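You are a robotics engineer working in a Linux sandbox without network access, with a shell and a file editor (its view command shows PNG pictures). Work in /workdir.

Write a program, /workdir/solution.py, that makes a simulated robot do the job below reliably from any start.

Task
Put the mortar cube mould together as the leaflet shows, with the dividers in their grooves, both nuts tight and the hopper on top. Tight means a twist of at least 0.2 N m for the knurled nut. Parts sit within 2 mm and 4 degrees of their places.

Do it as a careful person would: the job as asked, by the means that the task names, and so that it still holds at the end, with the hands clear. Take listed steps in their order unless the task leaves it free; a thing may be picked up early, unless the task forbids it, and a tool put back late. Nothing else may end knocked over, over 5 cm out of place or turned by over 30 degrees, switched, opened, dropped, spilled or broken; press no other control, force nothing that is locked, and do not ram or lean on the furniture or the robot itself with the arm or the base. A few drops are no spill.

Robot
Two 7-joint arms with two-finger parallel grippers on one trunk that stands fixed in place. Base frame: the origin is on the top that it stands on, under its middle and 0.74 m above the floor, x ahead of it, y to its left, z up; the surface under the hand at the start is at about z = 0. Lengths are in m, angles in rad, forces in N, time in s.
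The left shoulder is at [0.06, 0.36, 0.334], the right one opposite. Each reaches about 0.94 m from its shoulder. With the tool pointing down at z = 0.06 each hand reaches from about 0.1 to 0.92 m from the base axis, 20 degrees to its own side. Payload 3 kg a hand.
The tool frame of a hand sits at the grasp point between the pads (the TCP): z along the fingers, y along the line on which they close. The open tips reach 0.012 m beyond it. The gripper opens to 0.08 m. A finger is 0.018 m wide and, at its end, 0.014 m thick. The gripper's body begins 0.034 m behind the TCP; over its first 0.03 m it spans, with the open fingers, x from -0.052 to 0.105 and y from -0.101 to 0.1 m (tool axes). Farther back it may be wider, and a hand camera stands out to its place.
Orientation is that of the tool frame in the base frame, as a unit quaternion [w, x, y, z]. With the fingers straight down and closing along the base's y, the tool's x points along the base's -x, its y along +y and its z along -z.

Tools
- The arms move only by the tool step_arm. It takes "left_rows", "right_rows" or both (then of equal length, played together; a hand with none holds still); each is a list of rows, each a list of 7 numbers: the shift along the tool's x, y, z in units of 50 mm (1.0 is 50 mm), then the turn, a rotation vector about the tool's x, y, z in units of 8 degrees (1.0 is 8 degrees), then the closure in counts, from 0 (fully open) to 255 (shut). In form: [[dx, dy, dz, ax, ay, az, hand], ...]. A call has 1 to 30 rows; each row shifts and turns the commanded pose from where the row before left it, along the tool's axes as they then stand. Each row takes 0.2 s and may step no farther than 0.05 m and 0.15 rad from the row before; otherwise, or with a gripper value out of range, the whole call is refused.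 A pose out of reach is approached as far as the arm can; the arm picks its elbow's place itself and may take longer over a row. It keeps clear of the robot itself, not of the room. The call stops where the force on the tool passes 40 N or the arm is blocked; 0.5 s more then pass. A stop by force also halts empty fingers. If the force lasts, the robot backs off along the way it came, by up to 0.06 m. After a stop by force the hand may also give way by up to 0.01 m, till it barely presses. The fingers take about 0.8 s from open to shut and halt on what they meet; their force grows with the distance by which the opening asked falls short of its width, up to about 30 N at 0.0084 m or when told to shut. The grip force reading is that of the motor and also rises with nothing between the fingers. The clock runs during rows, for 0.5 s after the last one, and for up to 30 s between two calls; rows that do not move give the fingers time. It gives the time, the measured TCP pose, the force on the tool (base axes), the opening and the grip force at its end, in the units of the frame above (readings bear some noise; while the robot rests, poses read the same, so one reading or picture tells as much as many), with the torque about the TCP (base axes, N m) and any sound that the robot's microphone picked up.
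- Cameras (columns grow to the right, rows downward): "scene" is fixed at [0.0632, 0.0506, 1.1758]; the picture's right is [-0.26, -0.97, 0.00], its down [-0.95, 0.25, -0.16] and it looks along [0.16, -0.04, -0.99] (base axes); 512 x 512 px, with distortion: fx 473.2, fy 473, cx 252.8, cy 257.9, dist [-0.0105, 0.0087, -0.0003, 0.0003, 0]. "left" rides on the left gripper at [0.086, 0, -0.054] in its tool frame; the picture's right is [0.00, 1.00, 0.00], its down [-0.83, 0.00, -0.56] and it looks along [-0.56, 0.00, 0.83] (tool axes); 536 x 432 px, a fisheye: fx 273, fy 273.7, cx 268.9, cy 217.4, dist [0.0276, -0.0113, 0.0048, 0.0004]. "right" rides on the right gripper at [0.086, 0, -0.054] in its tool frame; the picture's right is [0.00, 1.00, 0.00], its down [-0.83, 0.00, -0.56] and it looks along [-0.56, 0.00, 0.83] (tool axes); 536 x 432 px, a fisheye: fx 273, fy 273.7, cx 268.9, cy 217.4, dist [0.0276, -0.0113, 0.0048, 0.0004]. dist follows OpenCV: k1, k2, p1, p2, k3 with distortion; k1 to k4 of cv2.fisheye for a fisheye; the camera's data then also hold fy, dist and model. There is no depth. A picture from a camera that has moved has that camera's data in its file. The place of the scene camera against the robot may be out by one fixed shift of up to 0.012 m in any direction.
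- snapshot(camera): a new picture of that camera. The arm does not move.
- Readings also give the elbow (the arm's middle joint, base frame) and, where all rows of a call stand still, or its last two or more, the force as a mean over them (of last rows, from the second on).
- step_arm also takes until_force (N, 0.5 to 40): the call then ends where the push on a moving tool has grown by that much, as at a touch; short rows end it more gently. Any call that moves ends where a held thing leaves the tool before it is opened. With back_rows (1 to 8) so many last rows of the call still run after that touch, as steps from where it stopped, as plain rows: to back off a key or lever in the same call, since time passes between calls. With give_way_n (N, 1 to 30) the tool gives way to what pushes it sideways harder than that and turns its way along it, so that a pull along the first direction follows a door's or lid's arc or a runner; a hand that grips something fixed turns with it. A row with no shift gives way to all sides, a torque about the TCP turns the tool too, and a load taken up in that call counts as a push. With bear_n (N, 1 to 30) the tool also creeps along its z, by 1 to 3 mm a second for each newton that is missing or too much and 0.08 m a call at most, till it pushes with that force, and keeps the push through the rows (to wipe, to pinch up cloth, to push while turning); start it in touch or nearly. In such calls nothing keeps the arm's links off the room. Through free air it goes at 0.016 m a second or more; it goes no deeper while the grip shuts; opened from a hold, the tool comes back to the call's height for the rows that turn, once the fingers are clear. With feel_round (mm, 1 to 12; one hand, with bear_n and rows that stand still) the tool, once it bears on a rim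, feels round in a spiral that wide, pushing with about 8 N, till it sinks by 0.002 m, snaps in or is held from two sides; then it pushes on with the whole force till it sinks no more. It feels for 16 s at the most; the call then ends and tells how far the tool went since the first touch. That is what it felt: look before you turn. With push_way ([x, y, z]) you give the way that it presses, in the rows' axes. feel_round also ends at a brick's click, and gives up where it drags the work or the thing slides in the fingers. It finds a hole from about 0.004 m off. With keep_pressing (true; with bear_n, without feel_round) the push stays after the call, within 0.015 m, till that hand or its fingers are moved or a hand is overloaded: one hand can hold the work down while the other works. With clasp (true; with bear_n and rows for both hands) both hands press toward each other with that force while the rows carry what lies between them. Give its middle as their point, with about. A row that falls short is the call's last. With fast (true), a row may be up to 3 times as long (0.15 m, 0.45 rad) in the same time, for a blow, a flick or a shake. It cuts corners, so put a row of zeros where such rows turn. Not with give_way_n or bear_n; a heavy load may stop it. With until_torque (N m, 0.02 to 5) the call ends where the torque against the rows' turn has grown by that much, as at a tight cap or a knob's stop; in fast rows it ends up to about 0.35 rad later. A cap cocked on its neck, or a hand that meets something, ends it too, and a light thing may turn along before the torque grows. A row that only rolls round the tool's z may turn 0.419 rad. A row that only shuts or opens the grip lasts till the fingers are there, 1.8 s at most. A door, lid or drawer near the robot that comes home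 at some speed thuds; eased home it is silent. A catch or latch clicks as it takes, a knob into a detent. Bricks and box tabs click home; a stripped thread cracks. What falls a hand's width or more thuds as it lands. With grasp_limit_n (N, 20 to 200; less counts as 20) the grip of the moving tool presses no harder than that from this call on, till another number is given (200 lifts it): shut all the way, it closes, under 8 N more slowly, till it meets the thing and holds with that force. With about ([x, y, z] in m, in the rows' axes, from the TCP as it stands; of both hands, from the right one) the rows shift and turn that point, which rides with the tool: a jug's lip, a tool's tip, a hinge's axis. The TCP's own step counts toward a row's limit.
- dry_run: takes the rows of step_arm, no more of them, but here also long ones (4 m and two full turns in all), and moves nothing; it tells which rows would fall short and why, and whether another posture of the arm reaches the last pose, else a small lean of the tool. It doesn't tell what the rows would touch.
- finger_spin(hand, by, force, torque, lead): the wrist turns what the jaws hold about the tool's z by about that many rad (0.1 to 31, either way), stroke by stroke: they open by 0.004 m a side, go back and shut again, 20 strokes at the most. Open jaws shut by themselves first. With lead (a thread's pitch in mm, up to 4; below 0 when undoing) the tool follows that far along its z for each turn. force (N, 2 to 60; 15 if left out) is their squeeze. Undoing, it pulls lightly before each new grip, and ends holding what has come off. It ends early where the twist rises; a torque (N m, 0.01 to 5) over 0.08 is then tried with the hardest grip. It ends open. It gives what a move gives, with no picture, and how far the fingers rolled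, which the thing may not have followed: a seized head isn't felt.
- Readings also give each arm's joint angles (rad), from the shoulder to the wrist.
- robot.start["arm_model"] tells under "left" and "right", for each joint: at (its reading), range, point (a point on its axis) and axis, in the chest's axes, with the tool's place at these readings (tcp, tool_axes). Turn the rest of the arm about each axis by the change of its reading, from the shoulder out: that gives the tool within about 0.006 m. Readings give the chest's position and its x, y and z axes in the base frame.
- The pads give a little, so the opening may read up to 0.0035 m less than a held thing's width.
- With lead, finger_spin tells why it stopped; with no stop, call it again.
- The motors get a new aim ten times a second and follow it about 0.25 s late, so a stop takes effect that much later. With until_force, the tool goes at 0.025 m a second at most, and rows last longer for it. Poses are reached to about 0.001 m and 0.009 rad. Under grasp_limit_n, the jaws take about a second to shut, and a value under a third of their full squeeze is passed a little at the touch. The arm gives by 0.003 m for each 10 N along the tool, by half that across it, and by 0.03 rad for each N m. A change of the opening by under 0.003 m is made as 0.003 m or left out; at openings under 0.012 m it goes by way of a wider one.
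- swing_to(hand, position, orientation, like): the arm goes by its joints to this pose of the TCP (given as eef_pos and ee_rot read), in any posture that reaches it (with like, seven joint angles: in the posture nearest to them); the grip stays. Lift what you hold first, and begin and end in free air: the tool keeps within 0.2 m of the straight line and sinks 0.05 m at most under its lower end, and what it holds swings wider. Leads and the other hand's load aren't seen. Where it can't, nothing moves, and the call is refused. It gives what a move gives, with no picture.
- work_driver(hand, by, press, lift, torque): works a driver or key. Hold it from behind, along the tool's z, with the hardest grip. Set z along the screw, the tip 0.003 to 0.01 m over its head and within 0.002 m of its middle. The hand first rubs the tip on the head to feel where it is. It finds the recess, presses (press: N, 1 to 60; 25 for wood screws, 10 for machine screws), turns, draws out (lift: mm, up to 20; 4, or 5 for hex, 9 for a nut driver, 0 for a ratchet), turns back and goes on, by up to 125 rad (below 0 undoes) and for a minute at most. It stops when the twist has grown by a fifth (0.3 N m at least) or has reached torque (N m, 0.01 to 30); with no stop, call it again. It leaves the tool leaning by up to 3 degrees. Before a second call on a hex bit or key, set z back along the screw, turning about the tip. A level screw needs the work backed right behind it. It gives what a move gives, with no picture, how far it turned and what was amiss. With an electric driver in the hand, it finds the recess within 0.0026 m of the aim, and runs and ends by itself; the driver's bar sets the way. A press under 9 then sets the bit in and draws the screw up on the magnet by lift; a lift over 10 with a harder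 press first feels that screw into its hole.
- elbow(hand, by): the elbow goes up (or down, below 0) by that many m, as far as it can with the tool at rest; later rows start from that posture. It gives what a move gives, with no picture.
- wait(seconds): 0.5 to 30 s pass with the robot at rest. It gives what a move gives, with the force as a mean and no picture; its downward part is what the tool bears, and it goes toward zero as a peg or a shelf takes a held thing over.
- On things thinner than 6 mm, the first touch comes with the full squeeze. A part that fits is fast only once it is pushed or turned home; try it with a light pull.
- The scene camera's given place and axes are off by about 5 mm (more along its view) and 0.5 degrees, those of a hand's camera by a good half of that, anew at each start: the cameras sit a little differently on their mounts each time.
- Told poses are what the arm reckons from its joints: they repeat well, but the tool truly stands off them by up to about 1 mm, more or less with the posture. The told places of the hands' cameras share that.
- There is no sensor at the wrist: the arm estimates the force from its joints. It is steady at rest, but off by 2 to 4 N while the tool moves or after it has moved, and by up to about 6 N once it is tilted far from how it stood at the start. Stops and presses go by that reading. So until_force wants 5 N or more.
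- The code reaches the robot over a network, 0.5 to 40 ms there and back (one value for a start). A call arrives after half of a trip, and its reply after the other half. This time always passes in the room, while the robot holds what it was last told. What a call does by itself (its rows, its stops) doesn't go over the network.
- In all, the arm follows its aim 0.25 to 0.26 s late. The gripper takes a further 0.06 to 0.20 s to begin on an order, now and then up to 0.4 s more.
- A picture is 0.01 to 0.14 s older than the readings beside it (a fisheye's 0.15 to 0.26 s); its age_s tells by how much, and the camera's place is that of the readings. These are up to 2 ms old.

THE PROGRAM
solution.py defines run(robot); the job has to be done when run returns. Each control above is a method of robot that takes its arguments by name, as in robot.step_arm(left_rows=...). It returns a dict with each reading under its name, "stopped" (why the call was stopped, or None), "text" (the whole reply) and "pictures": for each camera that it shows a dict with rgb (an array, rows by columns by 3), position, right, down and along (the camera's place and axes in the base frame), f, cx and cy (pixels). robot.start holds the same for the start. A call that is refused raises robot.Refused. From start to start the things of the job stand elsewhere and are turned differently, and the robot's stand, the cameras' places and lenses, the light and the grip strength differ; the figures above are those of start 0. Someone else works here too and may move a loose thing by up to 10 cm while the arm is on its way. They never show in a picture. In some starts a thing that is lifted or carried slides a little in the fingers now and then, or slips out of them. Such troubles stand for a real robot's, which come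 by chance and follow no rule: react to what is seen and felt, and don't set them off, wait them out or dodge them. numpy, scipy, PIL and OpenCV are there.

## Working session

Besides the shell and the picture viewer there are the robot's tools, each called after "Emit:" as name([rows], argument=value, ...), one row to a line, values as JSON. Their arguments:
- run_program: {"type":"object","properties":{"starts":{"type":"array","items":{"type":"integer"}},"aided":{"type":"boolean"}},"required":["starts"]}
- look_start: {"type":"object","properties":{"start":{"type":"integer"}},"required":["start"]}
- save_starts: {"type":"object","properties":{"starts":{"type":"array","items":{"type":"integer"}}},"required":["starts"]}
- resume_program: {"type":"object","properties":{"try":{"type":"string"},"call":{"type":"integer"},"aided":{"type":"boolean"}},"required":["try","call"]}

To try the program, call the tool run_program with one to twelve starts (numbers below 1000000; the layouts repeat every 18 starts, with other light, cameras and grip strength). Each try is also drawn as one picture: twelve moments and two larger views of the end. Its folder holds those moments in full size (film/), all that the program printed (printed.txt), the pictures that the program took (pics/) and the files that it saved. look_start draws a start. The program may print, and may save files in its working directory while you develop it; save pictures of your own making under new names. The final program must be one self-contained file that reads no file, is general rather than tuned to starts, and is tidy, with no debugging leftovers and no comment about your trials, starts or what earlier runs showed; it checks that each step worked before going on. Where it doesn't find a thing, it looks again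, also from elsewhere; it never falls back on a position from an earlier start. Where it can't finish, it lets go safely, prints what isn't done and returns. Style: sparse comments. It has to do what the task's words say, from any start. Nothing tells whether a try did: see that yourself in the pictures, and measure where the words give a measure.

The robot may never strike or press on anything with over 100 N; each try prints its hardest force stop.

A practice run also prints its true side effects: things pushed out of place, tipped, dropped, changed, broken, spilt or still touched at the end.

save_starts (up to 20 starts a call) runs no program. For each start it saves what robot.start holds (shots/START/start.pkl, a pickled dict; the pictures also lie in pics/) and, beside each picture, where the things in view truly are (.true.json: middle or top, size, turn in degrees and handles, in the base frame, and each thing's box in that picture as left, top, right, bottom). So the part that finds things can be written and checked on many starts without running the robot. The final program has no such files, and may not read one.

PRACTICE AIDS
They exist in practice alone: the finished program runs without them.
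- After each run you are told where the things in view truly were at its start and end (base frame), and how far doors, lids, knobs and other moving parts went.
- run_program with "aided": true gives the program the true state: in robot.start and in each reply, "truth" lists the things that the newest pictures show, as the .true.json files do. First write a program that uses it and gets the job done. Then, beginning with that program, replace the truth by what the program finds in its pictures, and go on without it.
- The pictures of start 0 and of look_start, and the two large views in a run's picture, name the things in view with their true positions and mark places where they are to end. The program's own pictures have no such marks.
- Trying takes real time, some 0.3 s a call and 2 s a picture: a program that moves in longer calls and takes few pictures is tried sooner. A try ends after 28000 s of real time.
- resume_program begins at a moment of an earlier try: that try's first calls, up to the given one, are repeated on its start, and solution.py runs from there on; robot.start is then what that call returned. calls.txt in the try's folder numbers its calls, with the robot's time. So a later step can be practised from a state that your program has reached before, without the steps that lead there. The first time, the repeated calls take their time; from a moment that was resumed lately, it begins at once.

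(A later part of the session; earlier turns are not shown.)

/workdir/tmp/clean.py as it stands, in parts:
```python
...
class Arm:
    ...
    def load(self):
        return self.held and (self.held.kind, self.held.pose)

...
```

```bash
cd /workdir; for f in exp/n9.py exp/n10.py exp/n11.py; do echo "== $f"; cat $f; done; cat tmp/n5.py tmp/n6.py
```

```text
== exp/n9.py

def run(robot):
    job=Job(robot); _restore(job,'/workdir/runs/025_start66/c275.pkl'); arm=job.arms[1]; self=job
    nut=[n for n in job.all('nut') if not n.tight][0]
    turned=[2172,None]
    def truth():
        r=arm.call('snapshot',camera=arm.hand)
        t=[t for t in r.get('truth',[]) if 'nut' in t['name']]
        if not t: return 'none'
        t=t[0]
        if turned[1] is not None: turned[0]+=(turned[1]-t['yaw']+180)%360-180
        turned[1]=t['yaw']; return '%s yaw %s turned %.0f'%(t['centre'],t['yaw'],turned[0])
    def test():
        _log('## t0',truth())
        sweep=Sweep(self.room(arm, nut), frame(self.round_nut(nut, PARTS['nut'].grasps[0])[:3, 3], arm.aim[:3, :3]), arm.q); M=sweep.middle
        def stroke(name,by,mod=np.eye(4),dz=0,row=.39,centre=True,**opt):
            now = wrap(yaw_of(arm.aim) - yaw_of(M))
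            arm.approach(*[raised(spun(M, a),dz)@mod for a in np.linspace(now, by/2, 3)]); arm.grip(0)
            C=frame((*(arm.pose@inv(mod))[:2,3],M[2,3]+dz),M[:3,:3]) if centre else raised(M,dz)
            w=arm.opening
            s=arm.move(*[spun(C,a)@mod for a in np.linspace(by/2,-by/2,int(by/row)+2)[1:]],**opt)
            f=arm.readings[arm.hand+'_wrist_force']; arm.grip(ROUND_NUT); _log('##',name,w,s,_v(f),truth(),_six(arm.pose))
            arm.approach(spun(M,wrap(yaw_of(arm.aim@inv(mod)) - yaw_of(M))))
        F=lambda: _v(arm.readings[arm.hand+'_wrist_force'])
        go=lambda rows,**k: arm.call('step_arm',**{arm.hand+'_rows':rows},**k)
        def back(a,dz=0): arm.approach(*[raised(spun(M,b),dz) for b in np.linspace(wrap(yaw_of(arm.aim)-yaw_of(M)),a,3)])
        # tiny steps from a fresh grip
        for a in ():
            back(a); t0=arm.torque[2]; arm.grip(0); out=[(arm.torque[2]-t0,arm.opening*1e3)]
            for k in range(6):
                go([[0,0,0,0,0,.09,255]]); out.append((arm.torque[2]-t0,yaw_of(arm.pose)/DEG))
            arm.grip(ROUND_NUT); arm.aim=arm.pose; _log('## tiny',*[_v(o,2) for o in out],truth())
        # sliding down while turning
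        for k in range(0):
            back(.8,.007); arm.grip(0); go([[0,0,.02,0,0,1,255]]*10); f=F(); arm.grip(ROUND_NUT); arm.aim=arm.pose; _log('## down',f,_six(arm.pose),truth())
        back(.8); arm.move(raised(arm.aim,.016)); arm.grip(0)
        arm.move(raised(arm.aim,-.008),step=.002,until_force=8); _log('## on top',F(),_six(arm.pose))
        go([[0,0,0,0,0,0,255]]*8+[[0,0,0,0,0,.7,255]]*8,bear_n=28); _log('## pressed',F(),arm.torque[2],_six(arm.pose),truth())
        go([[0,0,0,0,0,0,255]]*6+[[0,0,0,0,0,1.05,255]]*7,bear_n=28); _log('## pressed',F(),arm.torque[2],_six(arm.pose),truth())
        arm.aim=arm.pose; arm.move(raised(arm.aim,.02)); arm.grip(ROUND_NUT); _log('## off',arm.torque[2],truth())
        arm.move(raised(arm.aim,.045))
    _guard(test)
== exp/n10.py

def run(robot):
    job=Job(robot); _restore(job,'/workdir/runs/032_start55/c485.pkl'); self=job
    def test():
        plan=Planner(job,'nut',job.vacant(dict(STEPS)['nut'])).best(); job.take(plan)
        arm, thing, mouth = plan.arm, plan.thing, 0.011
        self.start(arm, plan.put)
        for height in (0.01, 0.003):
            arm.approach(raised(self.line_up(plan), mouth + height))
        for x,y,w,b in [(1.2,0,4,10),(-1.8,0,4,10),(0,1.2,4,10),(2,0,3,10),(-2,1,3,8),(1.5,-1.5,4,6),(0,-2.5,6,10),(3,0,6,12),(0,0,3,10),(0.8,0.8,2,10)]:
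            try: home = self.line_up(plan)
            except Slid: plan.grasp=copy.copy(plan.grasp); plan.grasp.held=inv(thing.pose); home = self.line_up(plan)
            lv=levelled(home,0)[:3,:3]; rel=lambda: _v((arm.pose[:3,3]-home[:3,3])@lv*1e3)
            off = shifted(home, lv[:, :2] @ (x * MM, y * MM))
            arm.move(raised(off, mouth + 0.003))
            s=arm.move(raised(off, mouth - 0.004), step=0.002, until_force=7)
            _log('## touch',x,y,rel(),bool(s))
            if s:
                r=arm.call('step_arm',**{arm.hand+'_rows':[[0,0,0,0,0,0,255]]*2},bear_n=b,feel_round=w)
                arm.aim=arm.pose
                _log('## round',w,b,rel(),r['stopped'],[k for k in r if not k.startswith(('left','right','chest'))])
            try: self.line_up(plan)
            except Slid: pass
            arm.move(raised(arm.aim, 0.009),step=0.003)
    _guard(test)
== exp/n11.py

def run(robot):
    job=Job(robot); _restore(job,'/workdir/runs/032_start55/c485.pkl'); self=job
    def test():
        real=SHAPES['nut']; F=frame((0,0,0.017))@pitched(np.pi); fl=Shape(1.5); fl.join(real,F)
        nut=min(job.all('nut'),key=lambda t:np.linalg.norm(t.xy-(.375,.232)))
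        SHAPES['nut']=nut.shape=fl; nut.pose=nut.pose@F; nut.astray=True
        def turn():
            while nut.pose[2,2]<.9 or nut.hand: job.advance()
        job.persist(turn)
        _log('## turned over',_calls[0])
        SHAPES['nut']=nut.shape=real
        job.recover(Missing(nut))
        job.persist(job.assemble); job.persist(job.withdraw)
    _guard(test)
import re,glob,pickle,sys,numpy as np
np.set_printoptions(suppress=True,precision=2,linewidth=200)
for f in sorted(glob.glob(f'/workdir/runs/{sys.argv[1]}*/log.txt')):
    run=f[:-8]; out=[];last=None; qs=[]
    for l in open(f):
        m=re.match(r'snap s(\d+) (\w+)',l)
        if m: last=m
        if l.startswith('# level') and 'Missing' not in l:
            q=pickle.load(open(f'{run}/s{last[1]}.pkl','rb'))['read'][last[2]+'_joint angles']; qs.append('%.1f/%.1f'%(q[2],q[6]))
        m=re.match(r'# stroke 0.6 twist (\S+)',l)
        if m: out.append(m[1][:5])
        if ' tighten ' in l:
            print(run[-2:],last[2][0],'q3/q7',*qs,'| twist',*out,'' if 'None' in l else 'X'); out=[];qs=[]
import re,pickle,glob,sys,numpy as np
rows=[];free=[]
for r in sorted(sum((glob.glob(f'runs/{b}_start*') for b in sys.argv[1:]),[])):
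    g=0
    for s in sorted(glob.glob(r+'/s[0-9]*.pkl'))[20:90:4]:
        p=pickle.load(open(s,'rb'))['read']
        for h in('left','right'):
            if 0.005<p[h+'_gripper_width']<0.027: g=max(g,p[h+'_gripper_force'])
    T=[];base=[];tight=[];lev=99;W=[]
    for l in open(r+'/log.txt'):
        if l.startswith('# level') and l[8].isdigit(): lev=float(l[8:12])
        m=re.search(r'Tz=(\S+) w=(\S+)',l)
        if m and 'step_arm' in l and lev<99:
            if 'until_torque' in l: T.append((lev,float(m[1]),float(m[2])))
            else: base.append(float(m[1]))
        if l.startswith('## c') and 'tighten' in l:
            b=np.mean(base[-12:]); tight+=[t-b for v,t,w in T if v<65.7]; W+=[w for v,t,w in T if v<65.7]; free+=[t-np.mean(base[:24]) for v,t,w in T if v>68.5]; T=[];base=[];lev=99
    if tight: rows.append((g,r[5:],np.array(tight),np.array(W)))
print('free: mean %.3f sd %.3f'%(np.mean(free),np.std(free)))
rows.sort(key=lambda x:x[0])
for lo,hi in((0,23),(23,26),(26,30),(30,38),(38,50)):
    t=np.concatenate([x[2] for x in rows if lo<=x[0]<hi]); w=np.concatenate([x[3] for x in rows if lo<=x[0]<hi]); print(lo,hi,len(t),'mean %.2f sd %.2f'%(t.mean(),t.std()),np.percentile(t,(10,50,75,90,100)).round(2),np.percentile(w,(0,50,100)))
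print([x[0] for x in rows])
```

```bash
cd /workdir && ls runs/038_start134 | grep -v -E '^[swc][0-9]+\.pkl' ; ls runs/038_start134 | grep -E '^c[0-9]+\.pkl' | tr '\n' ' '; cat runs/038_start134/printed.txt; grep -n -E 'tighten|stroke 0.6|level' runs/038_start134/log.txt | tail -40; sed -n 220,357p src/e_robot.py
```

```text
calls.txt
film
film.png
log.txt
pics
printed.txt
solution.py
survey.pkl
c128.pkl c155.pkl c185.pkl c217.pkl c245.pkl c274.pkl c302.pkl c339.pkl c368.pkl c399.pkl c429.pkl c460.pkl c492.pkl c59.pkl c614.pkl c763.pkl c794.pkl c88.pkl The mould is put together.
772:# level 70.0 [0.76 234.34]
777:# level 70.4 [0.65 299.37]
802:# level 68.1 [0.97 293.50]
828:# level 65.8 [0.91 298.39]
836:# stroke 0.6 twist 0.22
850:# level 65.0 [0.94 283.03]
859:# stroke 0.6 twist 0.01
868:# level 64.6 [0.92 315.02]
876:# stroke 0.6 twist 0.32
883:## c614 tighten None cpu 2
933:# level 70.8 [0.58 250.97]
938:# level 70.6 [0.56 296.67]
963:# level 67.9 [0.54 296.47]
989:# level 65.8 [0.76 298.53]
997:# stroke 0.6 twist 0.10
1012:# level 64.7 [0.75 312.04]
1020:# stroke 0.6 twist 0.06
1029:# level 66.0 [0.73 299.87]
1038:# stroke 0.6 twist 0.25
1052:# level 64.3 [0.69 306.42]
1061:# stroke 0.6 twist 0.22
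1070:# level 65.6 [0.92 294.11]
1078:# stroke 0.6 twist 0.30
1085:## c763 tighten None cpu 3
    def q(self):
        return np.array(self.readings[self.hand + "_joint angles"])

    @property
    def opening(self):
        return self.readings[self.hand + "_gripper_width"]

    @property
    def torque(self):
        return np.array(self.readings[self.hand + "_torque"])

    @property
    def load(self):
        return self.held and (self.held.kind, self.held.pose)

    def misgiving(self, tool):
        """A cost for tool poses like those at which something went wrong."""
        return 4.0 * sum(d < 0.012 and a < 0.12 for d, a in (apart(tool, T) for T in self.mishaps))

    @staticmethod
    def counts(opening):
        return int(np.clip(round(255 * (1 - opening / OPEN)), 0, 255))

    def call(self, name, **arguments):
        try:
            reply = getattr(self.robot, name)(**arguments)
        except self.robot.Refused as refusal:
            raise Blocked(f"the {self.hand} arm refused: {refusal}") from None
        if "t" in reply:
            self.readings.update(reply)
            for arm in (self, self.other):
                if arm.held and (arm.opening < 1.2 * MM or arm is self and "left the tool" in str(reply["stopped"])):
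                    arm.aim = arm.pose
                    raise Missing(arm.release(arm.pose @ arm.held.pose, astray=True), "slipped out of the fingers")
        return reply

    def hold(self, thing, grip):
        thing.pose, thing.hand, self.held = grip, self, thing

    def release(self, pose, astray=False):
        thing, self.held = self.held, None
        thing.pose, thing.hand, thing.astray = pose, None, astray
        return thing

    def rows(self, targets, step):
        """Rows of three decimals, each of which makes up for the rounding of those before it."""
        rows, now = [], self.aim
        for start, target in zip((self.aim, *targets), targets):
            d, a = apart(start, target)
            only_roll = np.abs(six(inv(start) @ target)[:5] * (1, 1, 0.1, 1, 1)).max() < 1e-4
            n = int(max(d / step, a / (0.39 if only_roll else 0.14))) + 1
            for k in range(n):
                row = np.round(six(inv(now) @ between(start, target, (k + 1) / n)) / ROW_UNITS, 3)
                rows.append([*row.tolist(), self.closure])
                now = now @ nudge(row * ROW_UNITS)
        return rows

    def move(self, *targets, step=0.03, **options):
        """Goes straight through the tool poses; returns why it did not arrive, or None."""
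        rows = self.rows(targets, step)
        for k in range(0, len(rows), 30):
            stopped = self.call("step_arm", **{self.hand + "_rows": rows[k:k + 30]}, **options)["stopped"]
            if stopped:
                self.aim = self.pose
                return stopped
        d, a = apart(self.pose, targets[-1])
        arrived = d < 0.005 and a < 0.04
        self.aim = targets[-1] if arrived else self.pose
        return None if arrived else "it fell short"

    def approach(self, *targets):
        """Goes gently through poses at which nothing should be touched."""
        stopped = self.move(*targets, until_force=10)
        if not stopped and apart(self.pose, self.aim)[0] > 1.5 * MM:
            self.aim = frame(self.pose[:3, 3], self.aim[:3, :3])
            stopped = self.move(targets[-1], until_force=10)
        if stopped:
            raise Trouble(f"the {self.hand} hand did not get through: {stopped}")

    def feel_round(self):
        """Bears down on a rim and circles till what is held sinks in."""
        rows = {self.hand + "_rows": [[0, 0, 0, 0, 0, 0, self.closure]] * 2}
        self.call("step_arm", **rows, bear_n=9, feel_round=5, push_way=(-self.pose[2, :3]).tolist())
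        self.aim = self.pose

    def back_out(self):
        way = [T for T in self.way_out if T[2, 3] > self.pose[2, 3] - 0.003]
        self.way_out = []
        if way:
            way[0] = frame((*self.aim[:2, 3], way[0][2, 3]), self.aim[:3, :3])
        if way and self.move(*way) and self.pose[2, 3] < way[0][2, 3] - 0.005:
            self.call("elbow", hand=self.hand, by=0.1)
            self.aim = self.pose
            self.move(*way)

    def grip(self, opening):
        if self.counts(opening) != self.closure:
            self.closure = self.counts(opening)
            self.call("step_arm", **{self.hand + "_rows": [[0, 0, 0, 0, 0, 0, self.closure]]})

    def swing(self, q, piece=1.3):
        """Goes by the joints, in pieces that keep the tool close to the path that was checked.

        A piece that is refused is cut up, and a short one is felt along in rows."""
        start = self.q
        n = int(np.abs((q - start) * (1, 1, 1, 1, 1, 1, 0.2)).max() / piece) + 1
        for like in np.linspace(start, q, n + 1)[1:]:
            T = self.chain.tools(like)[0]
            x, y, z, w = Rotation.from_matrix(T[:3, :3]).as_quat().tolist()
            try:
                stopped = self.call("swing_to", hand=self.hand, position=T[:3, 3].tolist(), orientation=[w, x, y, z],
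                                    like=like.tolist())["stopped"]
                self.aim = self.pose if stopped else T
            except Blocked:
                if piece > 0.3:
                    stopped = self.swing(like, 0.3)
                elif np.abs(self.q - like)[:4].max() < 0.6:
                    stopped = self.move(T, until_force=12)
                else:
                    raise
            if stopped:
                raise Trouble(f"the {self.hand} arm was stopped: {stopped}")

    def travel(self, q, room):
        if np.abs(q - self.q).max() < 0.02:
            return
        way = Route(room, (self.q, q), self.opening, self.load).find(len(self.mishaps))
        if way is None:
            raise Blocked(f"no free way for the {self.hand} arm")
        for posture in way:
            self.swing(posture)

    def look(self):
        self.call("wait", seconds=0.5)
        picture = self.call("snapshot", camera=self.hand)["pictures"][self.hand]
        balls = np.r_[self.chain.balls(self.q)[0, LINK <= 4], self.other.chain.balls(self.other.q)[0]]
        balls[:, 3] += 0.006
        return View(picture, self, balls)
```

```bash
cd /workdir && for f in exp/n6.py exp/n7.py exp/n8.py; do echo "== $f"; sed -n '12,80p' $f; done; for r in 025 026 027 028 029 030 031; do for d in runs/${r}_*; do echo "== $d"; grep -h '^##' $d/log.txt | tail -32 | cut -c1-210; done; done | tail -150
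```

```text
== exp/n6.py
    def tighten(self,nut):
        options = []
        for arm, grasp in itertools.product(self.arms, PARTS["nut"].grasps):
            if grasp.cost < min([o[0] for o in options], default=np.inf):
                room = self.room(arm, nut)
                reach = Reach(room, "nut", raised(nut.pose, 0.001)).put(grasp, 0.045)
                if np.isfinite(reach.cost):
                    sweep = Sweep(room, reach.tool, arm.chain.follow(reach.q, reach.tool)[0][0])
                    far = np.abs(reach.q - arm.q).max()
                    options.append((grasp.cost + reach.cost + 8 / (sweep.stroke + 0.01) - 2 + far / 4, arm, grasp, reach))
        cost, arm, grasp, reach = min(options, key=lambda o: o[0], default=(np.inf,) * 4)
        self.start(arm, reach); arm.grip(ROUND_NUT); self.level(arm.look(), nut); arm.approach(self.round_nut(nut, grasp))
        _log('## t0',truth(arm))
        def sw():
            left=self.level(arm.look(), nut)-NUT_SEAT
            return left,Sweep(self.room(arm, nut), frame(self.round_nut(nut, grasp)[:3, 3], arm.aim[:3, :3]), arm.q)
        while turned[0]<5.75*360:
            left,sweep=sw(); by=min(sweep.stroke,(5.78*360-turned[0])*DEG); before=turned[0]
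            self.stroke(arm,nut,sweep.middle,by); _log('## big %.0f'%(by/DEG),'left %.1f'%(left*1e3),truth(arm,by/DEG*.7))
            if turned[0]-before<by/DEG*.6: break
        _save(); _log(f'## c{_calls[0]} near seat')
        left,sweep=sw(); M=sweep.middle
        def start(angle,dz=0):
            now = wrap(yaw_of(arm.aim) - yaw_of(M))
            arm.approach(*[raised(spun(M, a),dz) for a in np.linspace(now, angle, 3)]); arm.grip(0)
            return frame((*arm.pose[:2,3],M[2,3]+dz),spun(M,angle)[:3,:3])
        def torque():
            v=[arm.torque[2]]
            for _ in range(2): arm.call('wait',seconds=.5); v.append(arm.torque[2])
            return _v(v,2)
        T=start(1.5); _log('## gripped',torque(),arm.readings[arm.hand+'_gripper_force'])
        still=0
        for a in np.arange(.07,3,.07):
            before=turned[0]; arm.move(spun(T,-a)); _log('## step %.0f'%(a/DEG),torque(),arm.opening,truth(arm))
            still=still+1 if turned[0]-before<1.5 else 0
            if still>9: break
        arm.grip(ROUND_NUT); _log('## open',torque(),truth(arm)); _save(); _log(f'## c{_calls[0]} seated')
        for name,row,dz,opt in (('slow',.1,0,{}),('mid',.2,0,{}),('normal',.39,0,{'until_torque':.9}),('normal',.39,0,{'until_torque':.9}),('plain',.41,0,{}),('deep',.39,-.003,{}),('lift',.39,0,{'grasp_limit_n':200}),('fast',.44,0,{'fast':True})):
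            T=start(.8,dz); n=int(1.6/row)
            r=arm.call('step_arm',**{arm.hand+'_rows':[[0,0,0,0,0,round(row/8/DEG,3),255]]*n},**opt); arm.aim=spun(T,-n*round(row/8/DEG,3)*8*DEG) if not r['stopped'] else arm.pose
            t=torque(); f=arm.readings[arm.hand+'_gripper_force']; arm.grip(ROUND_NUT); _log('##',name,t,torque(),f,truth(arm),_six(arm.pose))
        for tq in (.3,.6):
            r=arm.call('finger_spin',hand=arm.hand,by=1.0,torque=tq,force=60,lead=1); arm.aim=arm.pose; _log('## spin',tq,truth(arm),_six(arm.pose),_v(arm.q,2),r['stopped'])
        arm.closure=0; arm.grip(ROUND_NUT); arm.move(raised(arm.aim,.045))
    def test():
        arm.move(raised(arm.aim,.045))
        for n in job.all('nut'): n.tight=n.seat is not None
        plan=job.persist(job.advance); tighten(job,plan.thing)
    _guard(test)
== exp/n7.py
        turned[1]=t['yaw']; return '%s yaw %s turned %.0f'%(t['centre'],t['yaw'],turned[0])
    def test():
        _log('## t0',truth())
        sweep=Sweep(self.room(arm, nut), frame(self.round_nut(nut, PARTS['nut'].grasps[0])[:3, 3], arm.aim[:3, :3]), arm.q); M=sweep.middle
        def stroke(name,by,mod=np.eye(4),dz=0,row=.39,centre=True,**opt):
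            now = wrap(yaw_of(arm.aim) - yaw_of(M))
            arm.approach(*[raised(spun(M, a),dz)@mod for a in np.linspace(now, by/2, 3)]); arm.grip(0)
            C=frame((*(arm.pose@inv(mod))[:2,3],M[2,3]+dz),M[:3,:3]) if centre else raised(M,dz)
            w=arm.opening
            s=arm.move(*[spun(C,a)@mod for a in np.linspace(by/2,-by/2,int(by/row)+2)[1:]],**opt)
            f=arm.readings[arm.hand+'_wrist_force']; arm.grip(ROUND_NUT); _log('##',name,w,s,_v(f),truth(),_six(arm.pose))
            arm.approach(spun(M,wrap(yaw_of(arm.aim@inv(mod)) - yaw_of(M))))
        stroke('shallow',1.1,dz=.008)
        stroke('rolled',1.1,nudge(np.array([0,0,0,4*DEG,0,0])))
        stroke('pitched',1.1,pitched(15*DEG),dz=.002)
        stroke('eccentric',1.1,frame((.006,0,0)))
        stroke('deep',1.1,dz=-.004)
        for k in range(3): stroke('long',3.8)
        # dwell just past the flats
        flat_yaw=None
        arm.approach(spun(M,wrap(yaw_of(arm.aim)-yaw_of(M))/2),M); arm.grip(0); T=frame((*arm.pose[:2,3],M[2,3]),M[:3,:3]); ws=[]
        for a in np.arange(0,.6,.05):
            arm.move(spun(T,-a)); arm.call('wait',seconds=1); ws.append((arm.opening,a,arm.torque[2]))
        arm.grip(ROUND_NUT); _log('## dwell',ws,truth())
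        for a in np.arange(.6,1.15,.06):
            arm.move(spun(T,-a)); arm.grip(0); w=arm.opening; arm.grip(ROUND_NUT); _log('## hammer %.2f'%a,w,truth())
        for k in range(2):
            arm.approach(M,spun(M,1.2)); arm.grip(0)
            try:
                r=arm.call('step_arm',**{arm.hand+'_rows':[[0,0,0,0,0,8.5,255]]*2},fast=True)
            except Trouble as e: _log('## refused',e)
            arm.aim=arm.pose; arm.grip(ROUND_NUT); _log('## flick',truth(),_six(arm.pose))
        arm.move(raised(arm.aim,.045))
    _guard(test)
== exp/n8.py
        turned[1]=t['yaw']; return '%s yaw %s turned %.0f'%(t['centre'],t['yaw'],turned[0])
    def test():
        _log('## t0',truth())
        sweep=Sweep(self.room(arm, nut), frame(self.round_nut(nut, PARTS['nut'].grasps[0])[:3, 3], arm.aim[:3, :3]), arm.q); M=sweep.middle
        def stroke(name,by,mod=np.eye(4),dz=0,row=.39,centre=True,**opt):
            now = wrap(yaw_of(arm.aim) - yaw_of(M))
            arm.approach(*[raised(spun(M, a),dz)@mod for a in np.linspace(now, by/2, 3)]); arm.grip(0)
            C=frame((*(arm.pose@inv(mod))[:2,3],M[2,3]+dz),M[:3,:3]) if centre else raised(M,dz)
            w=arm.opening
            s=arm.move(*[spun(C,a)@mod for a in np.linspace(by/2,-by/2,int(abs(by)/row)+2)[1:]],**opt)
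            f=arm.readings[arm.hand+'_wrist_force']; arm.grip(ROUND_NUT); _log('##',name,w,s,_v(f),truth(),_six(arm.pose))
            arm.approach(spun(M,wrap(yaw_of(arm.aim@inv(mod)) - yaw_of(M))))
        F=lambda: _v(arm.readings[arm.hand+'_wrist_force'])
        def pull(name):
            T=arm.aim; _log('## free',F(),_six(arm.pose)); arm.grip(0)
            for dz in (2,4,6):
                arm.move(raised(T,dz*MM),step=.002); f=F(); arm.call('wait',seconds=1); _log('## pull',name,dz,f,F(),_six(arm.pose),arm.torque[2])
            arm.move(T); arm.grip(ROUND_NUT); arm.aim=arm.pose; arm.approach(T); _log('## after',truth())
        def loaded(dz):
            arm.approach(*[spun(M,a) for a in np.linspace(wrap(yaw_of(arm.aim)-yaw_of(M)),.6,3)]); arm.grip(0)
            go=lambda rows,**k: arm.call('step_arm',**{arm.hand+'_rows':rows},**k)
            go([[0,0,-dz/50,0,0,0,255]]); _log('## loaded',dz,F(),arm.torque[2])
            for k in range(4):
                go([[0,0,0,0,0,.5,255]]); t=arm.torque[2]; arm.call('wait',seconds=.5); _log('## step',F(),t,arm.torque[2],arm.opening,truth())
            go([[0,0,0,0,0,2,255]]*4); _log('## turned',F(),arm.torque[2],_six(arm.pose),truth())
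            arm.grip(ROUND_NUT); arm.aim=arm.pose; _log('## open',F(),arm.torque[2],_six(arm.pose),truth())
        loaded(3); loaded(-3)
        stroke('undo',-1.2)
        stroke('run in',2.6)
        for u in (1.3,1.45,1.1,.8):
            stroke('undo',-u)
            stroke('run in',2.6)
        arm.move(raised(arm.aim,.045))
    _guard(test)
== runs/025_start66
## step 80 [0.11 0.17 0.03] 0.0265 [0.385, 0.322, 0.074] turned 2162
## step 84 [0.10 0.03 0.08] 0.0265 [0.385, 0.322, 0.074] turned 2162
## step 88 [0.09 0.13 0.13] 0.0265 [0.385, 0.322, 0.074] turned 2162
## step 92 [0.06 0.00 0.05] 0.0262 [0.385, 0.322, 0.074] turned 2162
## step 96 [-0.02 -0.02 -0.14] 0.026 [0.385, 0.322, 0.074] turned 2162
## step 100 [0.04 0.02 -0.05] 0.0257 [0.385, 0.322, 0.074] turned 2162
## step 104 [0.28 0.25 -0.07] 0.0257 [0.385, 0.322, 0.074] turned 2165
## step 108 [0.22 0.10 0.03] 0.0257 [0.385, 0.322, 0.074] turned 2169
## step 112 [0.17 0.10 -0.06] 0.026 [0.385, 0.322, 0.074] turned 2171
## step 116 [0.08 -0.11 0.09] 0.0262 [0.385, 0.322, 0.074] turned 2171
## step 120 [0.11 -0.04 -0.01] 0.0265 [0.385, 0.322, 0.074] turned 2171
## step 124 [0.13 0.02 0.00] 0.0265 [0.385, 0.322, 0.074] turned 2171
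## step 128 [0.14 0.12 0.13] 0.0265 [0.385, 0.322, 0.074] turned 2171
## step 132 [0.05 0.04 0.02] 0.026 [0.385, 0.322, 0.074] turned 2171
## step 136 [-0.03 -0.12 -0.19] 0.0257 [0.385, 0.322, 0.074] turned 2171
## step 140 [0.33 0.30 0.25] 0.0257 [0.385, 0.322, 0.074] turned 2171
## step 144 [0.35 0.26 0.16] 0.026 [0.385, 0.322, 0.074] turned 2171
## step 148 [0.36 0.21 0.26] 0.0262 [0.385, 0.322, 0.074] turned 2172
## step 152 [0.29 0.21 0.24] 0.0265 [0.385, 0.322, 0.074] turned 2172
## open [0.12 0.11 0.12] [0.385, 0.322, 0.074] turned 2172
## c275 seated
## slow [0.00 0.04 -0.14] [0.01 0.01 0.01] 23.7 [0.385, 0.322, 0.074] turned 2172 [384.9 321.4 82.6][-90.2 155.5 0.2]
## mid [-0.17 -0.09 -0.25] [-0.10 -0.09 -0.10] 23.8 [0.385, 0.322, 0.074] turned 2172 [384.9 321.4 82.5][-90.5 155.5 0.2]
## normal [0.07 0.02 -0.07] [0.04 0.05 0.04] 24.1 [0.385, 0.322, 0.074] turned 2172 [384.9 321.3 82.3][93.1 -154.1 -0.0]
## normal [0.27 0.23 0.15] [0.19 0.19 0.19] 23.4 [0.385, 0.322, 0.074] turned 2172 [384.5 321.2 82.4][93.2 -153.9 -0.0]
## plain [0.25 -0.07 0.07] [0.09 0.08 0.07] 23.6 [0.385, 0.322, 0.074] turned 2173 [384.7 320.4 82.6][-117.3 136.4 0.2]
## deep [0.05 -0.04 -0.13] [-0.05 -0.04 -0.05] 24.1 [0.385, 0.322, 0.074] turned 2174 [384.9 322.1 80.2][93.4 -153.9 -0.0]
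## lift [0.04 -0.03 -0.09] [-0.02 -0.02 -0.02] 24.6 [0.385, 0.322, 0.074] turned 2175 [384.8 322.3 83.3][93.6 -153.6 -0.2]
## fast [0.36 0.22 0.31] [0.05 0.04 0.05] 23.7 [0.385, 0.322, 0.074] turned 2175 [384.7 322.0 83.6][-111.4 141.3 0.0]
## spin 0.3 [0.385, 0.322, 0.074] turned 2176 [384.5 321.9 83.6][-29.3 177.4 0.0] [1.11 0.96 0.02 1.23 -0.02 0.95 0.81] None
## spin 0.6 [0.385, 0.322, 0.074] turned 2176 [385.0 321.8 83.5][59.2 169.9 0.0] [1.19 0.97 -0.09 1.23 0.09 0.95 1.76] None
## c354 end
== runs/026_start66
## t0 [0.385, 0.322, 0.074] yaw -143.0 turned 2172
## shallow 0.0255 None [3.0 -0.6 0.0] [0.385, 0.322, 0.074] yaw -143.0 turned 2172 [384.2 322.4 91.0][-117.2 136.5 0.2]
## rolled 0.026 None [3.2 0.9 -1.4] [0.385, 0.322, 0.074] yaw -143.0 turned 2172 [383.4 322.8 82.9][-115.3 134.7 -4.6]
## pitched 0.0257 None [5.8 4.9 -1.4] [0.385, 0.322, 0.074] yaw -143.0 turned 2172 [384.6 321.3 86.2][109.8 -128.0 14.1]
## eccentric 0.0257 stopped in row 9 (right hand): the force on the tool passed its limit at 46 N (the readings are from after the stop); the commanded pose is now the measured one [1.6 -5.6 -2.4] [0.385, 0.322
## deep 0.026 None [-1.0 1.7 -1.0] [0.385, 0.322, 0.074] yaw -144.0 turned 2173 [385.6 321.8 79.6][-117.0 136.5 0.4]
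## long 0.0262 None [-1.4 2.5 -0.8] [0.385, 0.322, 0.074] yaw -145.0 turned 2174 [385.3 321.2 84.3][5.8 -179.8 -0.2]
## long 0.0262 None [-0.1 -0.6 -1.3] [0.385, 0.322, 0.074] yaw -145.0 turned 2174 [385.2 322.0 83.1][6.5 -179.9 -0.0]
## long 0.0262 None [3.3 -0.2 -0.9] [0.385, 0.322, 0.074] yaw -146.0 turned 2175 [384.5 322.1 83.2][-6.1 179.8 0.0]
## dwell [(0.026, np.float64(0.0), np.float64(-0.2)), (0.0257, np.float64(0.05), np.float64(-0.19)), (0.0257, np.float64(0.1), np.float64(0.12)), (0.026, np.float64(0.15000000000000002), np.float64(0.11)), (0.0
## hammer 0.60 0.0257 [0.385, 0.322, 0.074] yaw -146.0 turned 2175
## hammer 0.66 0.026 [0.385, 0.322, 0.074] yaw -146.0 turned 2175
## hammer 0.72 0.026 [0.385, 0.322, 0.074] yaw -146.0 turned 2175
## hammer 0.78 0.0262 [0.385, 0.322, 0.074] yaw -146.0 turned 2175
## hammer 0.84 0.0265 [0.385, 0.322, 0.074] yaw -146.0 turned 2175
## hammer 0.90 0.0265 [0.385, 0.322, 0.074] yaw -146.0 turned 2175
## hammer 0.96 0.0262 [0.385, 0.322, 0.074] yaw -146.0 turned 2175
## hammer 1.02 0.026 [0.385, 0.322, 0.074] yaw -146.0 turned 2175
## hammer 1.08 0.0257 [0.385, 0.322, 0.074] yaw -146.0 turned 2175
## hammer 1.14 0.0257 [0.385, 0.322, 0.074] yaw -146.0 turned 2175
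## refused the right arm refused: row 1 steps farther than a row can; nothing moved
## flick [0.385, 0.322, 0.074] yaw -146.0 turned 2175 [385.4 322.0 83.5][-179.7 -3.1 -0.4]
## refused the right arm refused: row 1 steps farther than a row can; nothing moved
## flick [0.385, 0.322, 0.074] yaw -146.0 turned 2175 [384.5 321.0 82.4][-179.5 -2.2 0.4]
## c130 end
== runs/027_start66
## t0 [0.385, 0.322, 0.074] yaw -143.0 turned 2172
## free [-0.8 -1.1 -1.3] [384.4 321.6 82.5][61.2 -169.3 0.2]
## pull seated 2 [1.0 -2.6 -5.0] [1.3 -2.6 -5.4] [384.4 321.7 82.5][61.1 -169.2 0.2] 0.14
## pull seated 4 [2.5 -0.3 -9.5] [2.5 -0.1 -9.6] [384.4 321.7 82.5][61.2 -169.3 0.4] 0.15
## pull seated 6 [3.0 1.1 -12.2] [3.0 1.3 -12.3] [384.3 321.6 82.7][61.1 -169.2 0.4] 0.13
## c10 end
== runs/028_start66
## t0 [0.385, 0.322, 0.074] yaw -143.0 turned 2172
## loaded 3 [0.9 3.2 -4.0] -0.03
## step [1.2 3.9 -4.4] 0.13 0.09 0.0257 [0.385, 0.322, 0.074] yaw -143.0 turned 2172
## step [1.8 3.5 -4.4] 0.24 0.14 0.0257 [0.385, 0.322, 0.074] yaw -143.0 turned 2172
## step [1.4 1.8 -2.6] 0.26 0.21 0.026 [0.385, 0.322, 0.074] yaw -143.0 turned 2172
## step [0.4 1.8 -3.4] 0.17 0.19 0.0262 [0.385, 0.322, 0.074] yaw -143.0 turned 2172
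## turned [0.0 -2.7 -2.8] 0.17 [384.8 321.6 86.5][-99.2 149.9 0.2] [0.385, 0.322, 0.074] yaw -143.0 turned 2172
## open [-0.5 0.1 -2.0] 0.08 [384.2 322.5 86.6][-99.2 149.9 0.2] [0.385, 0.322, 0.074] yaw -143.0 turned 2172
## loaded -3 [2.2 1.2 3.0] -0.1
## step [0.1 -2.6 3.3] -0.03 -0.02 0.0257 [0.385, 0.322, 0.074] yaw -143.0 turned 2172
## step [2.7 -0.7 1.9] 0.27 0.05 0.0257 [0.385, 0.322, 0.074] yaw -143.0 turned 2172
## step [1.6 -2.1 3.2] 0.22 0.11 0.026 [0.385, 0.322, 0.074] yaw -144.0 turned 2173
## step [2.6 -1.7 4.5] 0.14 0.02 0.0262 [0.385, 0.322, 0.074] yaw -144.0 turned 2173
## turned [-1.0 -2.3 5.7] 0.22 [384.7 321.5 82.4][-100.2 149.4 0.2] [0.385, 0.322, 0.074] yaw -145.0 turned 2174
## open [-0.1 0.3 -1.0] 0.06 [384.7 321.4 82.2][-100.0 149.5 0.2] [0.385, 0.322, 0.074] yaw -145.0 turned 2174
## undo 0.0257 None [-1.9 -3.4 -0.2] [0.385, 0.322, 0.074] yaw -145.0 turned 2174 [385.0 322.8 83.5][-172.4 51.2 -0.0]
## run in 0.0265 None [2.7 -2.8 -2.4] [0.385, 0.322, 0.074] yaw -145.0 turned 2174 [383.9 322.7 83.0][58.4 -170.1 0.2]
## undo 0.026 None [-1.8 -2.4 0.7] [0.385, 0.322, 0.074] yaw -145.0 turned 2174 [384.5 323.0 83.6][173.5 -46.9 0.2]
## run in 0.0265 None [2.0 -0.9 -1.5] [0.385, 0.322, 0.074] yaw -145.0 turned 2174 [384.0 322.4 83.4][58.4 -170.0 0.4]
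## undo 0.0262 None [-2.8 -2.8 1.3] [0.385, 0.322, 0.074] yaw -145.0 turned 2174 [385.0 322.8 83.8][175.4 -40.5 -0.4]
## run in 0.0265 None [0.3 -1.4 -0.3] [0.385, 0.322, 0.074] yaw -145.0 turned 2174 [385.2 322.7 83.5][58.2 -170.3 -0.0]
## undo 0.0257 None [-2.4 -2.0 0.1] [0.385, 0.322, 0.074] yaw -145.0 turned 2174 [384.7 323.3 83.4][171.0 -56.0 0.0]
## run in 0.0265 None [0.2 0.0 -0.9] [0.385, 0.322, 0.074] yaw -145.0 turned 2174 [385.5 322.5 83.4][-58.4 170.1 0.0]
## undo 0.0262 None [-0.3 -2.1 0.1] [0.385, 0.322, 0.074] yaw -145.0 turned 2174 [384.6 322.1 83.9][166.4 -68.6 0.0]
## run in 0.0265 None [-0.3 1.4 -2.1] [0.385, 0.322, 0.074] yaw -145.0 turned 2174 [385.5 322.4 83.3][58.4 -170.1 -0.0]
## c101 end
== runs/029_start66
## t0 [0.385, 0.322, 0.074] yaw -143.0 turned 2172
## tiny [0.03 26.50] [0.11 -50.31] [0.17 -51.08] [0.12 -52.10] [0.16 -52.46] [0.09 -53.49] [0.18 -54.00] [0.385, 0.322, 0.074] yaw -143.0 turned 2172
## tiny [0.14 25.70] [0.26 -40.39] [0.27 -41.11] [0.20 -41.69] [0.16 -42.30] [0.26 -43.18] [0.20 -44.16] [0.385, 0.322, 0.074] yaw -144.0 turned 2173
## tiny [-0.01 26.20] [0.01 -31.58] [0.03 -32.41] [0.05 -32.88] [0.02 -33.97] [-0.03 -34.55] [0.01 -35.17] [0.385, 0.322, 0.074] yaw -144.0 turned 2173
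## c34 end
== runs/030_start66
## t0 [0.385, 0.322, 0.074] yaw -143.0 turned 2172
## down [1.0 -0.9 9.6] [385.2 324.2 88.4][-114.0 138.4 0.7] [0.385, 0.322, 0.074] yaw -143.0 turned 2172
## c7 end
== runs/031_start66
## t0 [0.385, 0.322, 0.074] yaw -143.0 turned 2172
## on top [-0.4 0.4 0.4] [384.7 322.0 94.5][-176.6 33.8 -0.2]
## pressed [3.2 -13.3 27.5] 0.43 [389.2 321.5 94.4][-151.0 97.6 -0.0] [0.385, 0.322, 0.073] yaw -149.0 turned 2178
## pressed [0.0 -0.5 -0.7] -0.03 [390.8 320.3 94.4][127.8 -126.7 0.2] [0.385, 0.322, 0.074] yaw -150.0 turned 2179
## off 0.05 [0.385, 0.322, 0.074] yaw -150.0 turned 2179
## c13 end
```

```bash
cd /workdir && sed -n 1,12p exp/n6.py; python - <<'E'
import pickle,glob
for f in sorted(glob.glob('runs/025_start66/s[0-9]*.pkl'))[:30:2]:
    p=pickle.load(open(f,'rb')); t=p['truth']
    print(f[-8:],len(t),[(x['name'],x['centre'],x['yaw']) for x in t if 'nut' in x['name']])
print([x for x in t if 'nut' in x['name']]); print([x['name'] for x in t])
E
grep -h '^##' runs/025_start66/log.txt | head -45 | cut -c1-150
python -W ignore tmp/n6.py 037 038 | tail -1
python - <<'E'
import pickle,glob
for r in sorted(glob.glob('/workdir/runs/03[78]_start*')):
    g=0
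    for s in sorted(glob.glob(r+'/s[0-9]*.pkl'))[20:90:4]:
        p=pickle.load(open(s,'rb'))['read']
        for h in('left','right'):
            if 0.005<p[h+'_gripper_width']<0.027: g=max(g,p[h+'_gripper_force'])
    print(r[14:],g,end='; ')
E
```

```text
def run(robot):
    job=Job(robot); _restore(job,'/workdir/runs/023_start66/c663.pkl'); arm=job.arms[0]
    turned=[0,None]
    def truth(arm,expect=0):
        r=arm.call('snapshot',camera=arm.hand)
        t=[t for t in r.get('truth',[]) if 'nut' in t['name']]
        if not t: return 'none'
        t=t[0]
        if turned[1] is not None: turned[0]+=(turned[1]-t['yaw']-expect+180)%360-180+expect
        turned[1]=t['yaw']; return '%s turned %.0f'%(t['centre'],turned[0])
    def tighten(self,nut):
s000.pkl 16 [('knurled nut', [0.448, 0.418, 0.009], -78.0)]
s002.pkl 16 [('knurled nut', [0.448, 0.418, 0.009], -78.0)]
s004.pkl 16 [('knurled nut', [0.387, 0.322, 0.12], -137.0)]
s006.pkl 16 [('knurled nut', [0.386, 0.322, 0.088], -137.0)]
s008.pkl 16 [('knurled nut', [0.385, 0.322, 0.08], -131.0)]
s010.pkl 16 [('knurled nut', [0.385, 0.322, 0.08], -131.0)]
s012.pkl 16 [('knurled nut', [0.385, 0.322, 0.079], 11.0)]
s014.pkl 16 [('knurled nut', [0.385, 0.322, 0.078], 149.0)]
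s016.pkl 16 [('knurled nut', [0.385, 0.322, 0.078], -78.0)]
s018.pkl 16 [('knurled nut', [0.385, 0.322, 0.077], 67.0)]
s020.pkl 16 [('knurled nut', [0.385, 0.322, 0.076], -157.0)]
s022.pkl 16 [('knurled nut', [0.385, 0.322, 0.076], -22.0)]
s024.pkl 16 [('knurled nut', [0.385, 0.322, 0.075], 114.0)]
s026.pkl 16 [('knurled nut', [0.385, 0.322, 0.075], -112.0)]
s028.pkl 16 [('knurled nut', [0.385, 0.322, 0.074], 22.0)]
[{'name': 'knurled nut', 'centre': [0.385, 0.322, 0.074], 'size': [0.027, 0.027, 0.017], 'yaw': 22.0, 'tilt': 0, 'foot_top_z': [0.065, 0.082]}]
['mould base', 'mould middle wall', 'mould side wall', 'mould side wall', 'mould divider', 'mould divider', 'mould divider', 'mould divider', 'clamp bar', 'mould divider', 'mould divider', 'mould divider', 'mould divider', 'clamp bar', 'filling hopper', 'knurled nut']
## c1 plan nut left 0.4 from [448 417] grasp [0 0] pitch 0 skew 0 seat [-98 0] cpu 2
## seated nut  [-0.0 0.1 0.2][-0.2 -0.2 -0.0] [0.81 274.60]
## t0 [0.385, 0.322, 0.08] turned 0
## big 223 left 6.5 [0.385, 0.322, 0.079] turned 218
## big 223 left 5.6 [0.385, 0.322, 0.078] turned 440
## big 223 left 5.0 [0.385, 0.322, 0.078] turned 667
## big 223 left 4.4 [0.385, 0.322, 0.077] turned 882
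## big 223 left 3.8 [0.385, 0.322, 0.076] turned 1106
## big 223 left 3.1 [0.385, 0.322, 0.076] turned 1331
## big 223 left 2.5 [0.385, 0.322, 0.075] turned 1555
## big 223 left 2.0 [0.385, 0.322, 0.075] turned 1781
## big 223 left 1.0 [0.385, 0.322, 0.074] turned 2007
## big 74 left 0.7 [0.385, 0.322, 0.074] turned 2081
## c113 near seat
## gripped [0.07 0.07 0.06] 23.8
## step 4 [0.02 0.03 0.02] 0.0265 [0.385, 0.322, 0.074] turned 2085
## step 8 [0.03 0.05 0.05] 0.0265 [0.385, 0.322, 0.074] turned 2089
## step 12 [0.04 0.04 0.05] 0.0262 [0.385, 0.322, 0.074] turned 2093
## step 16 [0.08 0.09 0.08] 0.0262 [0.385, 0.322, 0.074] turned 2097
## step 20 [0.11 0.07 0.09] 0.0262 [0.385, 0.322, 0.074] turned 2101
## step 24 [0.07 0.09 0.09] 0.0262 [0.385, 0.322, 0.074] turned 2106
## step 28 [0.01 0.02 0.03] 0.0262 [0.385, 0.322, 0.074] turned 2110
## step 32 [0.07 0.09 0.08] 0.0262 [0.385, 0.322, 0.074] turned 2114
## step 36 [0.16 0.17 0.16] 0.0262 [0.385, 0.322, 0.074] turned 2118
## step 40 [0.11 0.10 0.10] 0.0262 [0.385, 0.322, 0.074] turned 2122
## step 44 [0.03 0.07 0.06] 0.0262 [0.385, 0.322, 0.074] turned 2126
## step 48 [0.02 0.02 0.04] 0.0262 [0.385, 0.322, 0.074] turned 2130
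## step 52 [0.05 0.09 0.09] 0.0262 [0.385, 0.322, 0.074] turned 2134
## step 56 [0.12 0.13 0.15] 0.0262 [0.385, 0.322, 0.074] turned 2138
## step 60 [0.17 0.15 0.16] 0.0262 [0.385, 0.322, 0.074] turned 2142
## step 64 [0.13 0.14 0.15] 0.0262 [0.385, 0.322, 0.074] turned 2146
## step 68 [0.10 0.09 0.08] 0.0262 [0.385, 0.322, 0.074] turned 2150
## step 72 [0.09 0.03 0.08] 0.0262 [0.385, 0.322, 0.074] turned 2154
## step 76 [0.09 0.08 0.16] 0.0262 [0.385, 0.322, 0.074] turned 2158
## step 80 [0.11 0.17 0.03] 0.0265 [0.385, 0.322, 0.074] turned 2162
## step 84 [0.10 0.03 0.08] 0.0265 [0.385, 0.322, 0.074] turned 2162
## step 88 [0.09 0.13 0.13] 0.0265 [0.385, 0.322, 0.074] turned 2162
## step 92 [0.06 0.00 0.05] 0.0262 [0.385, 0.322, 0.074] turned 2162
## step 96 [-0.02 -0.02 -0.14] 0.026 [0.385, 0.322, 0.074] turned 2162
## step 100 [0.04 0.02 -0.05] 0.0257 [0.385, 0.322, 0.074] turned 2162
## step 104 [0.28 0.25 -0.07] 0.0257 [0.385, 0.322, 0.074] turned 2165
## step 108 [0.22 0.10 0.03] 0.0257 [0.385, 0.322, 0.074] turned 2169
## step 112 [0.17 0.10 -0.06] 0.026 [0.385, 0.322, 0.074] turned 2171
## step 116 [0.08 -0.11 0.09] 0.0262 [0.385, 0.322, 0.074] turned 2171
## step 120 [0.11 -0.04 -0.01] 0.0265 [0.385, 0.322, 0.074] turned 2171
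[20.5, 22.4, 22.7, 23.4, 24.2, 24.6, 25.5, 26.1, 26.5, 26.5, 26.6, 29.0, 31.8, 32.4, 33.2, 34.3, 35.4, 39.3, 40.7, 41.0, 42.6, 43.2, 44.4]
037_start108 29.0; 037_start109 26.5; 037_start110 26.1; 037_start111 26.5; 037_start112 32.4; 037_start114 40.7; 037_start119 34.3; 037_start120 24.2; 037_start121 25.5; 037_start122 41.0; 037_start124 43.2; 037_start125 42.6; 038_start123456 22.7; 038_start130 26.6; 038_start131 31.8; 038_start132 39.3; 038_start133 22.4; 038_start134 20.5; 038_start135 23.4; 038_start136 24.6; 038_start141 35.4; 038_start148 33.2; 038_start500003 28.4; 038_start654321 44.4; 
```

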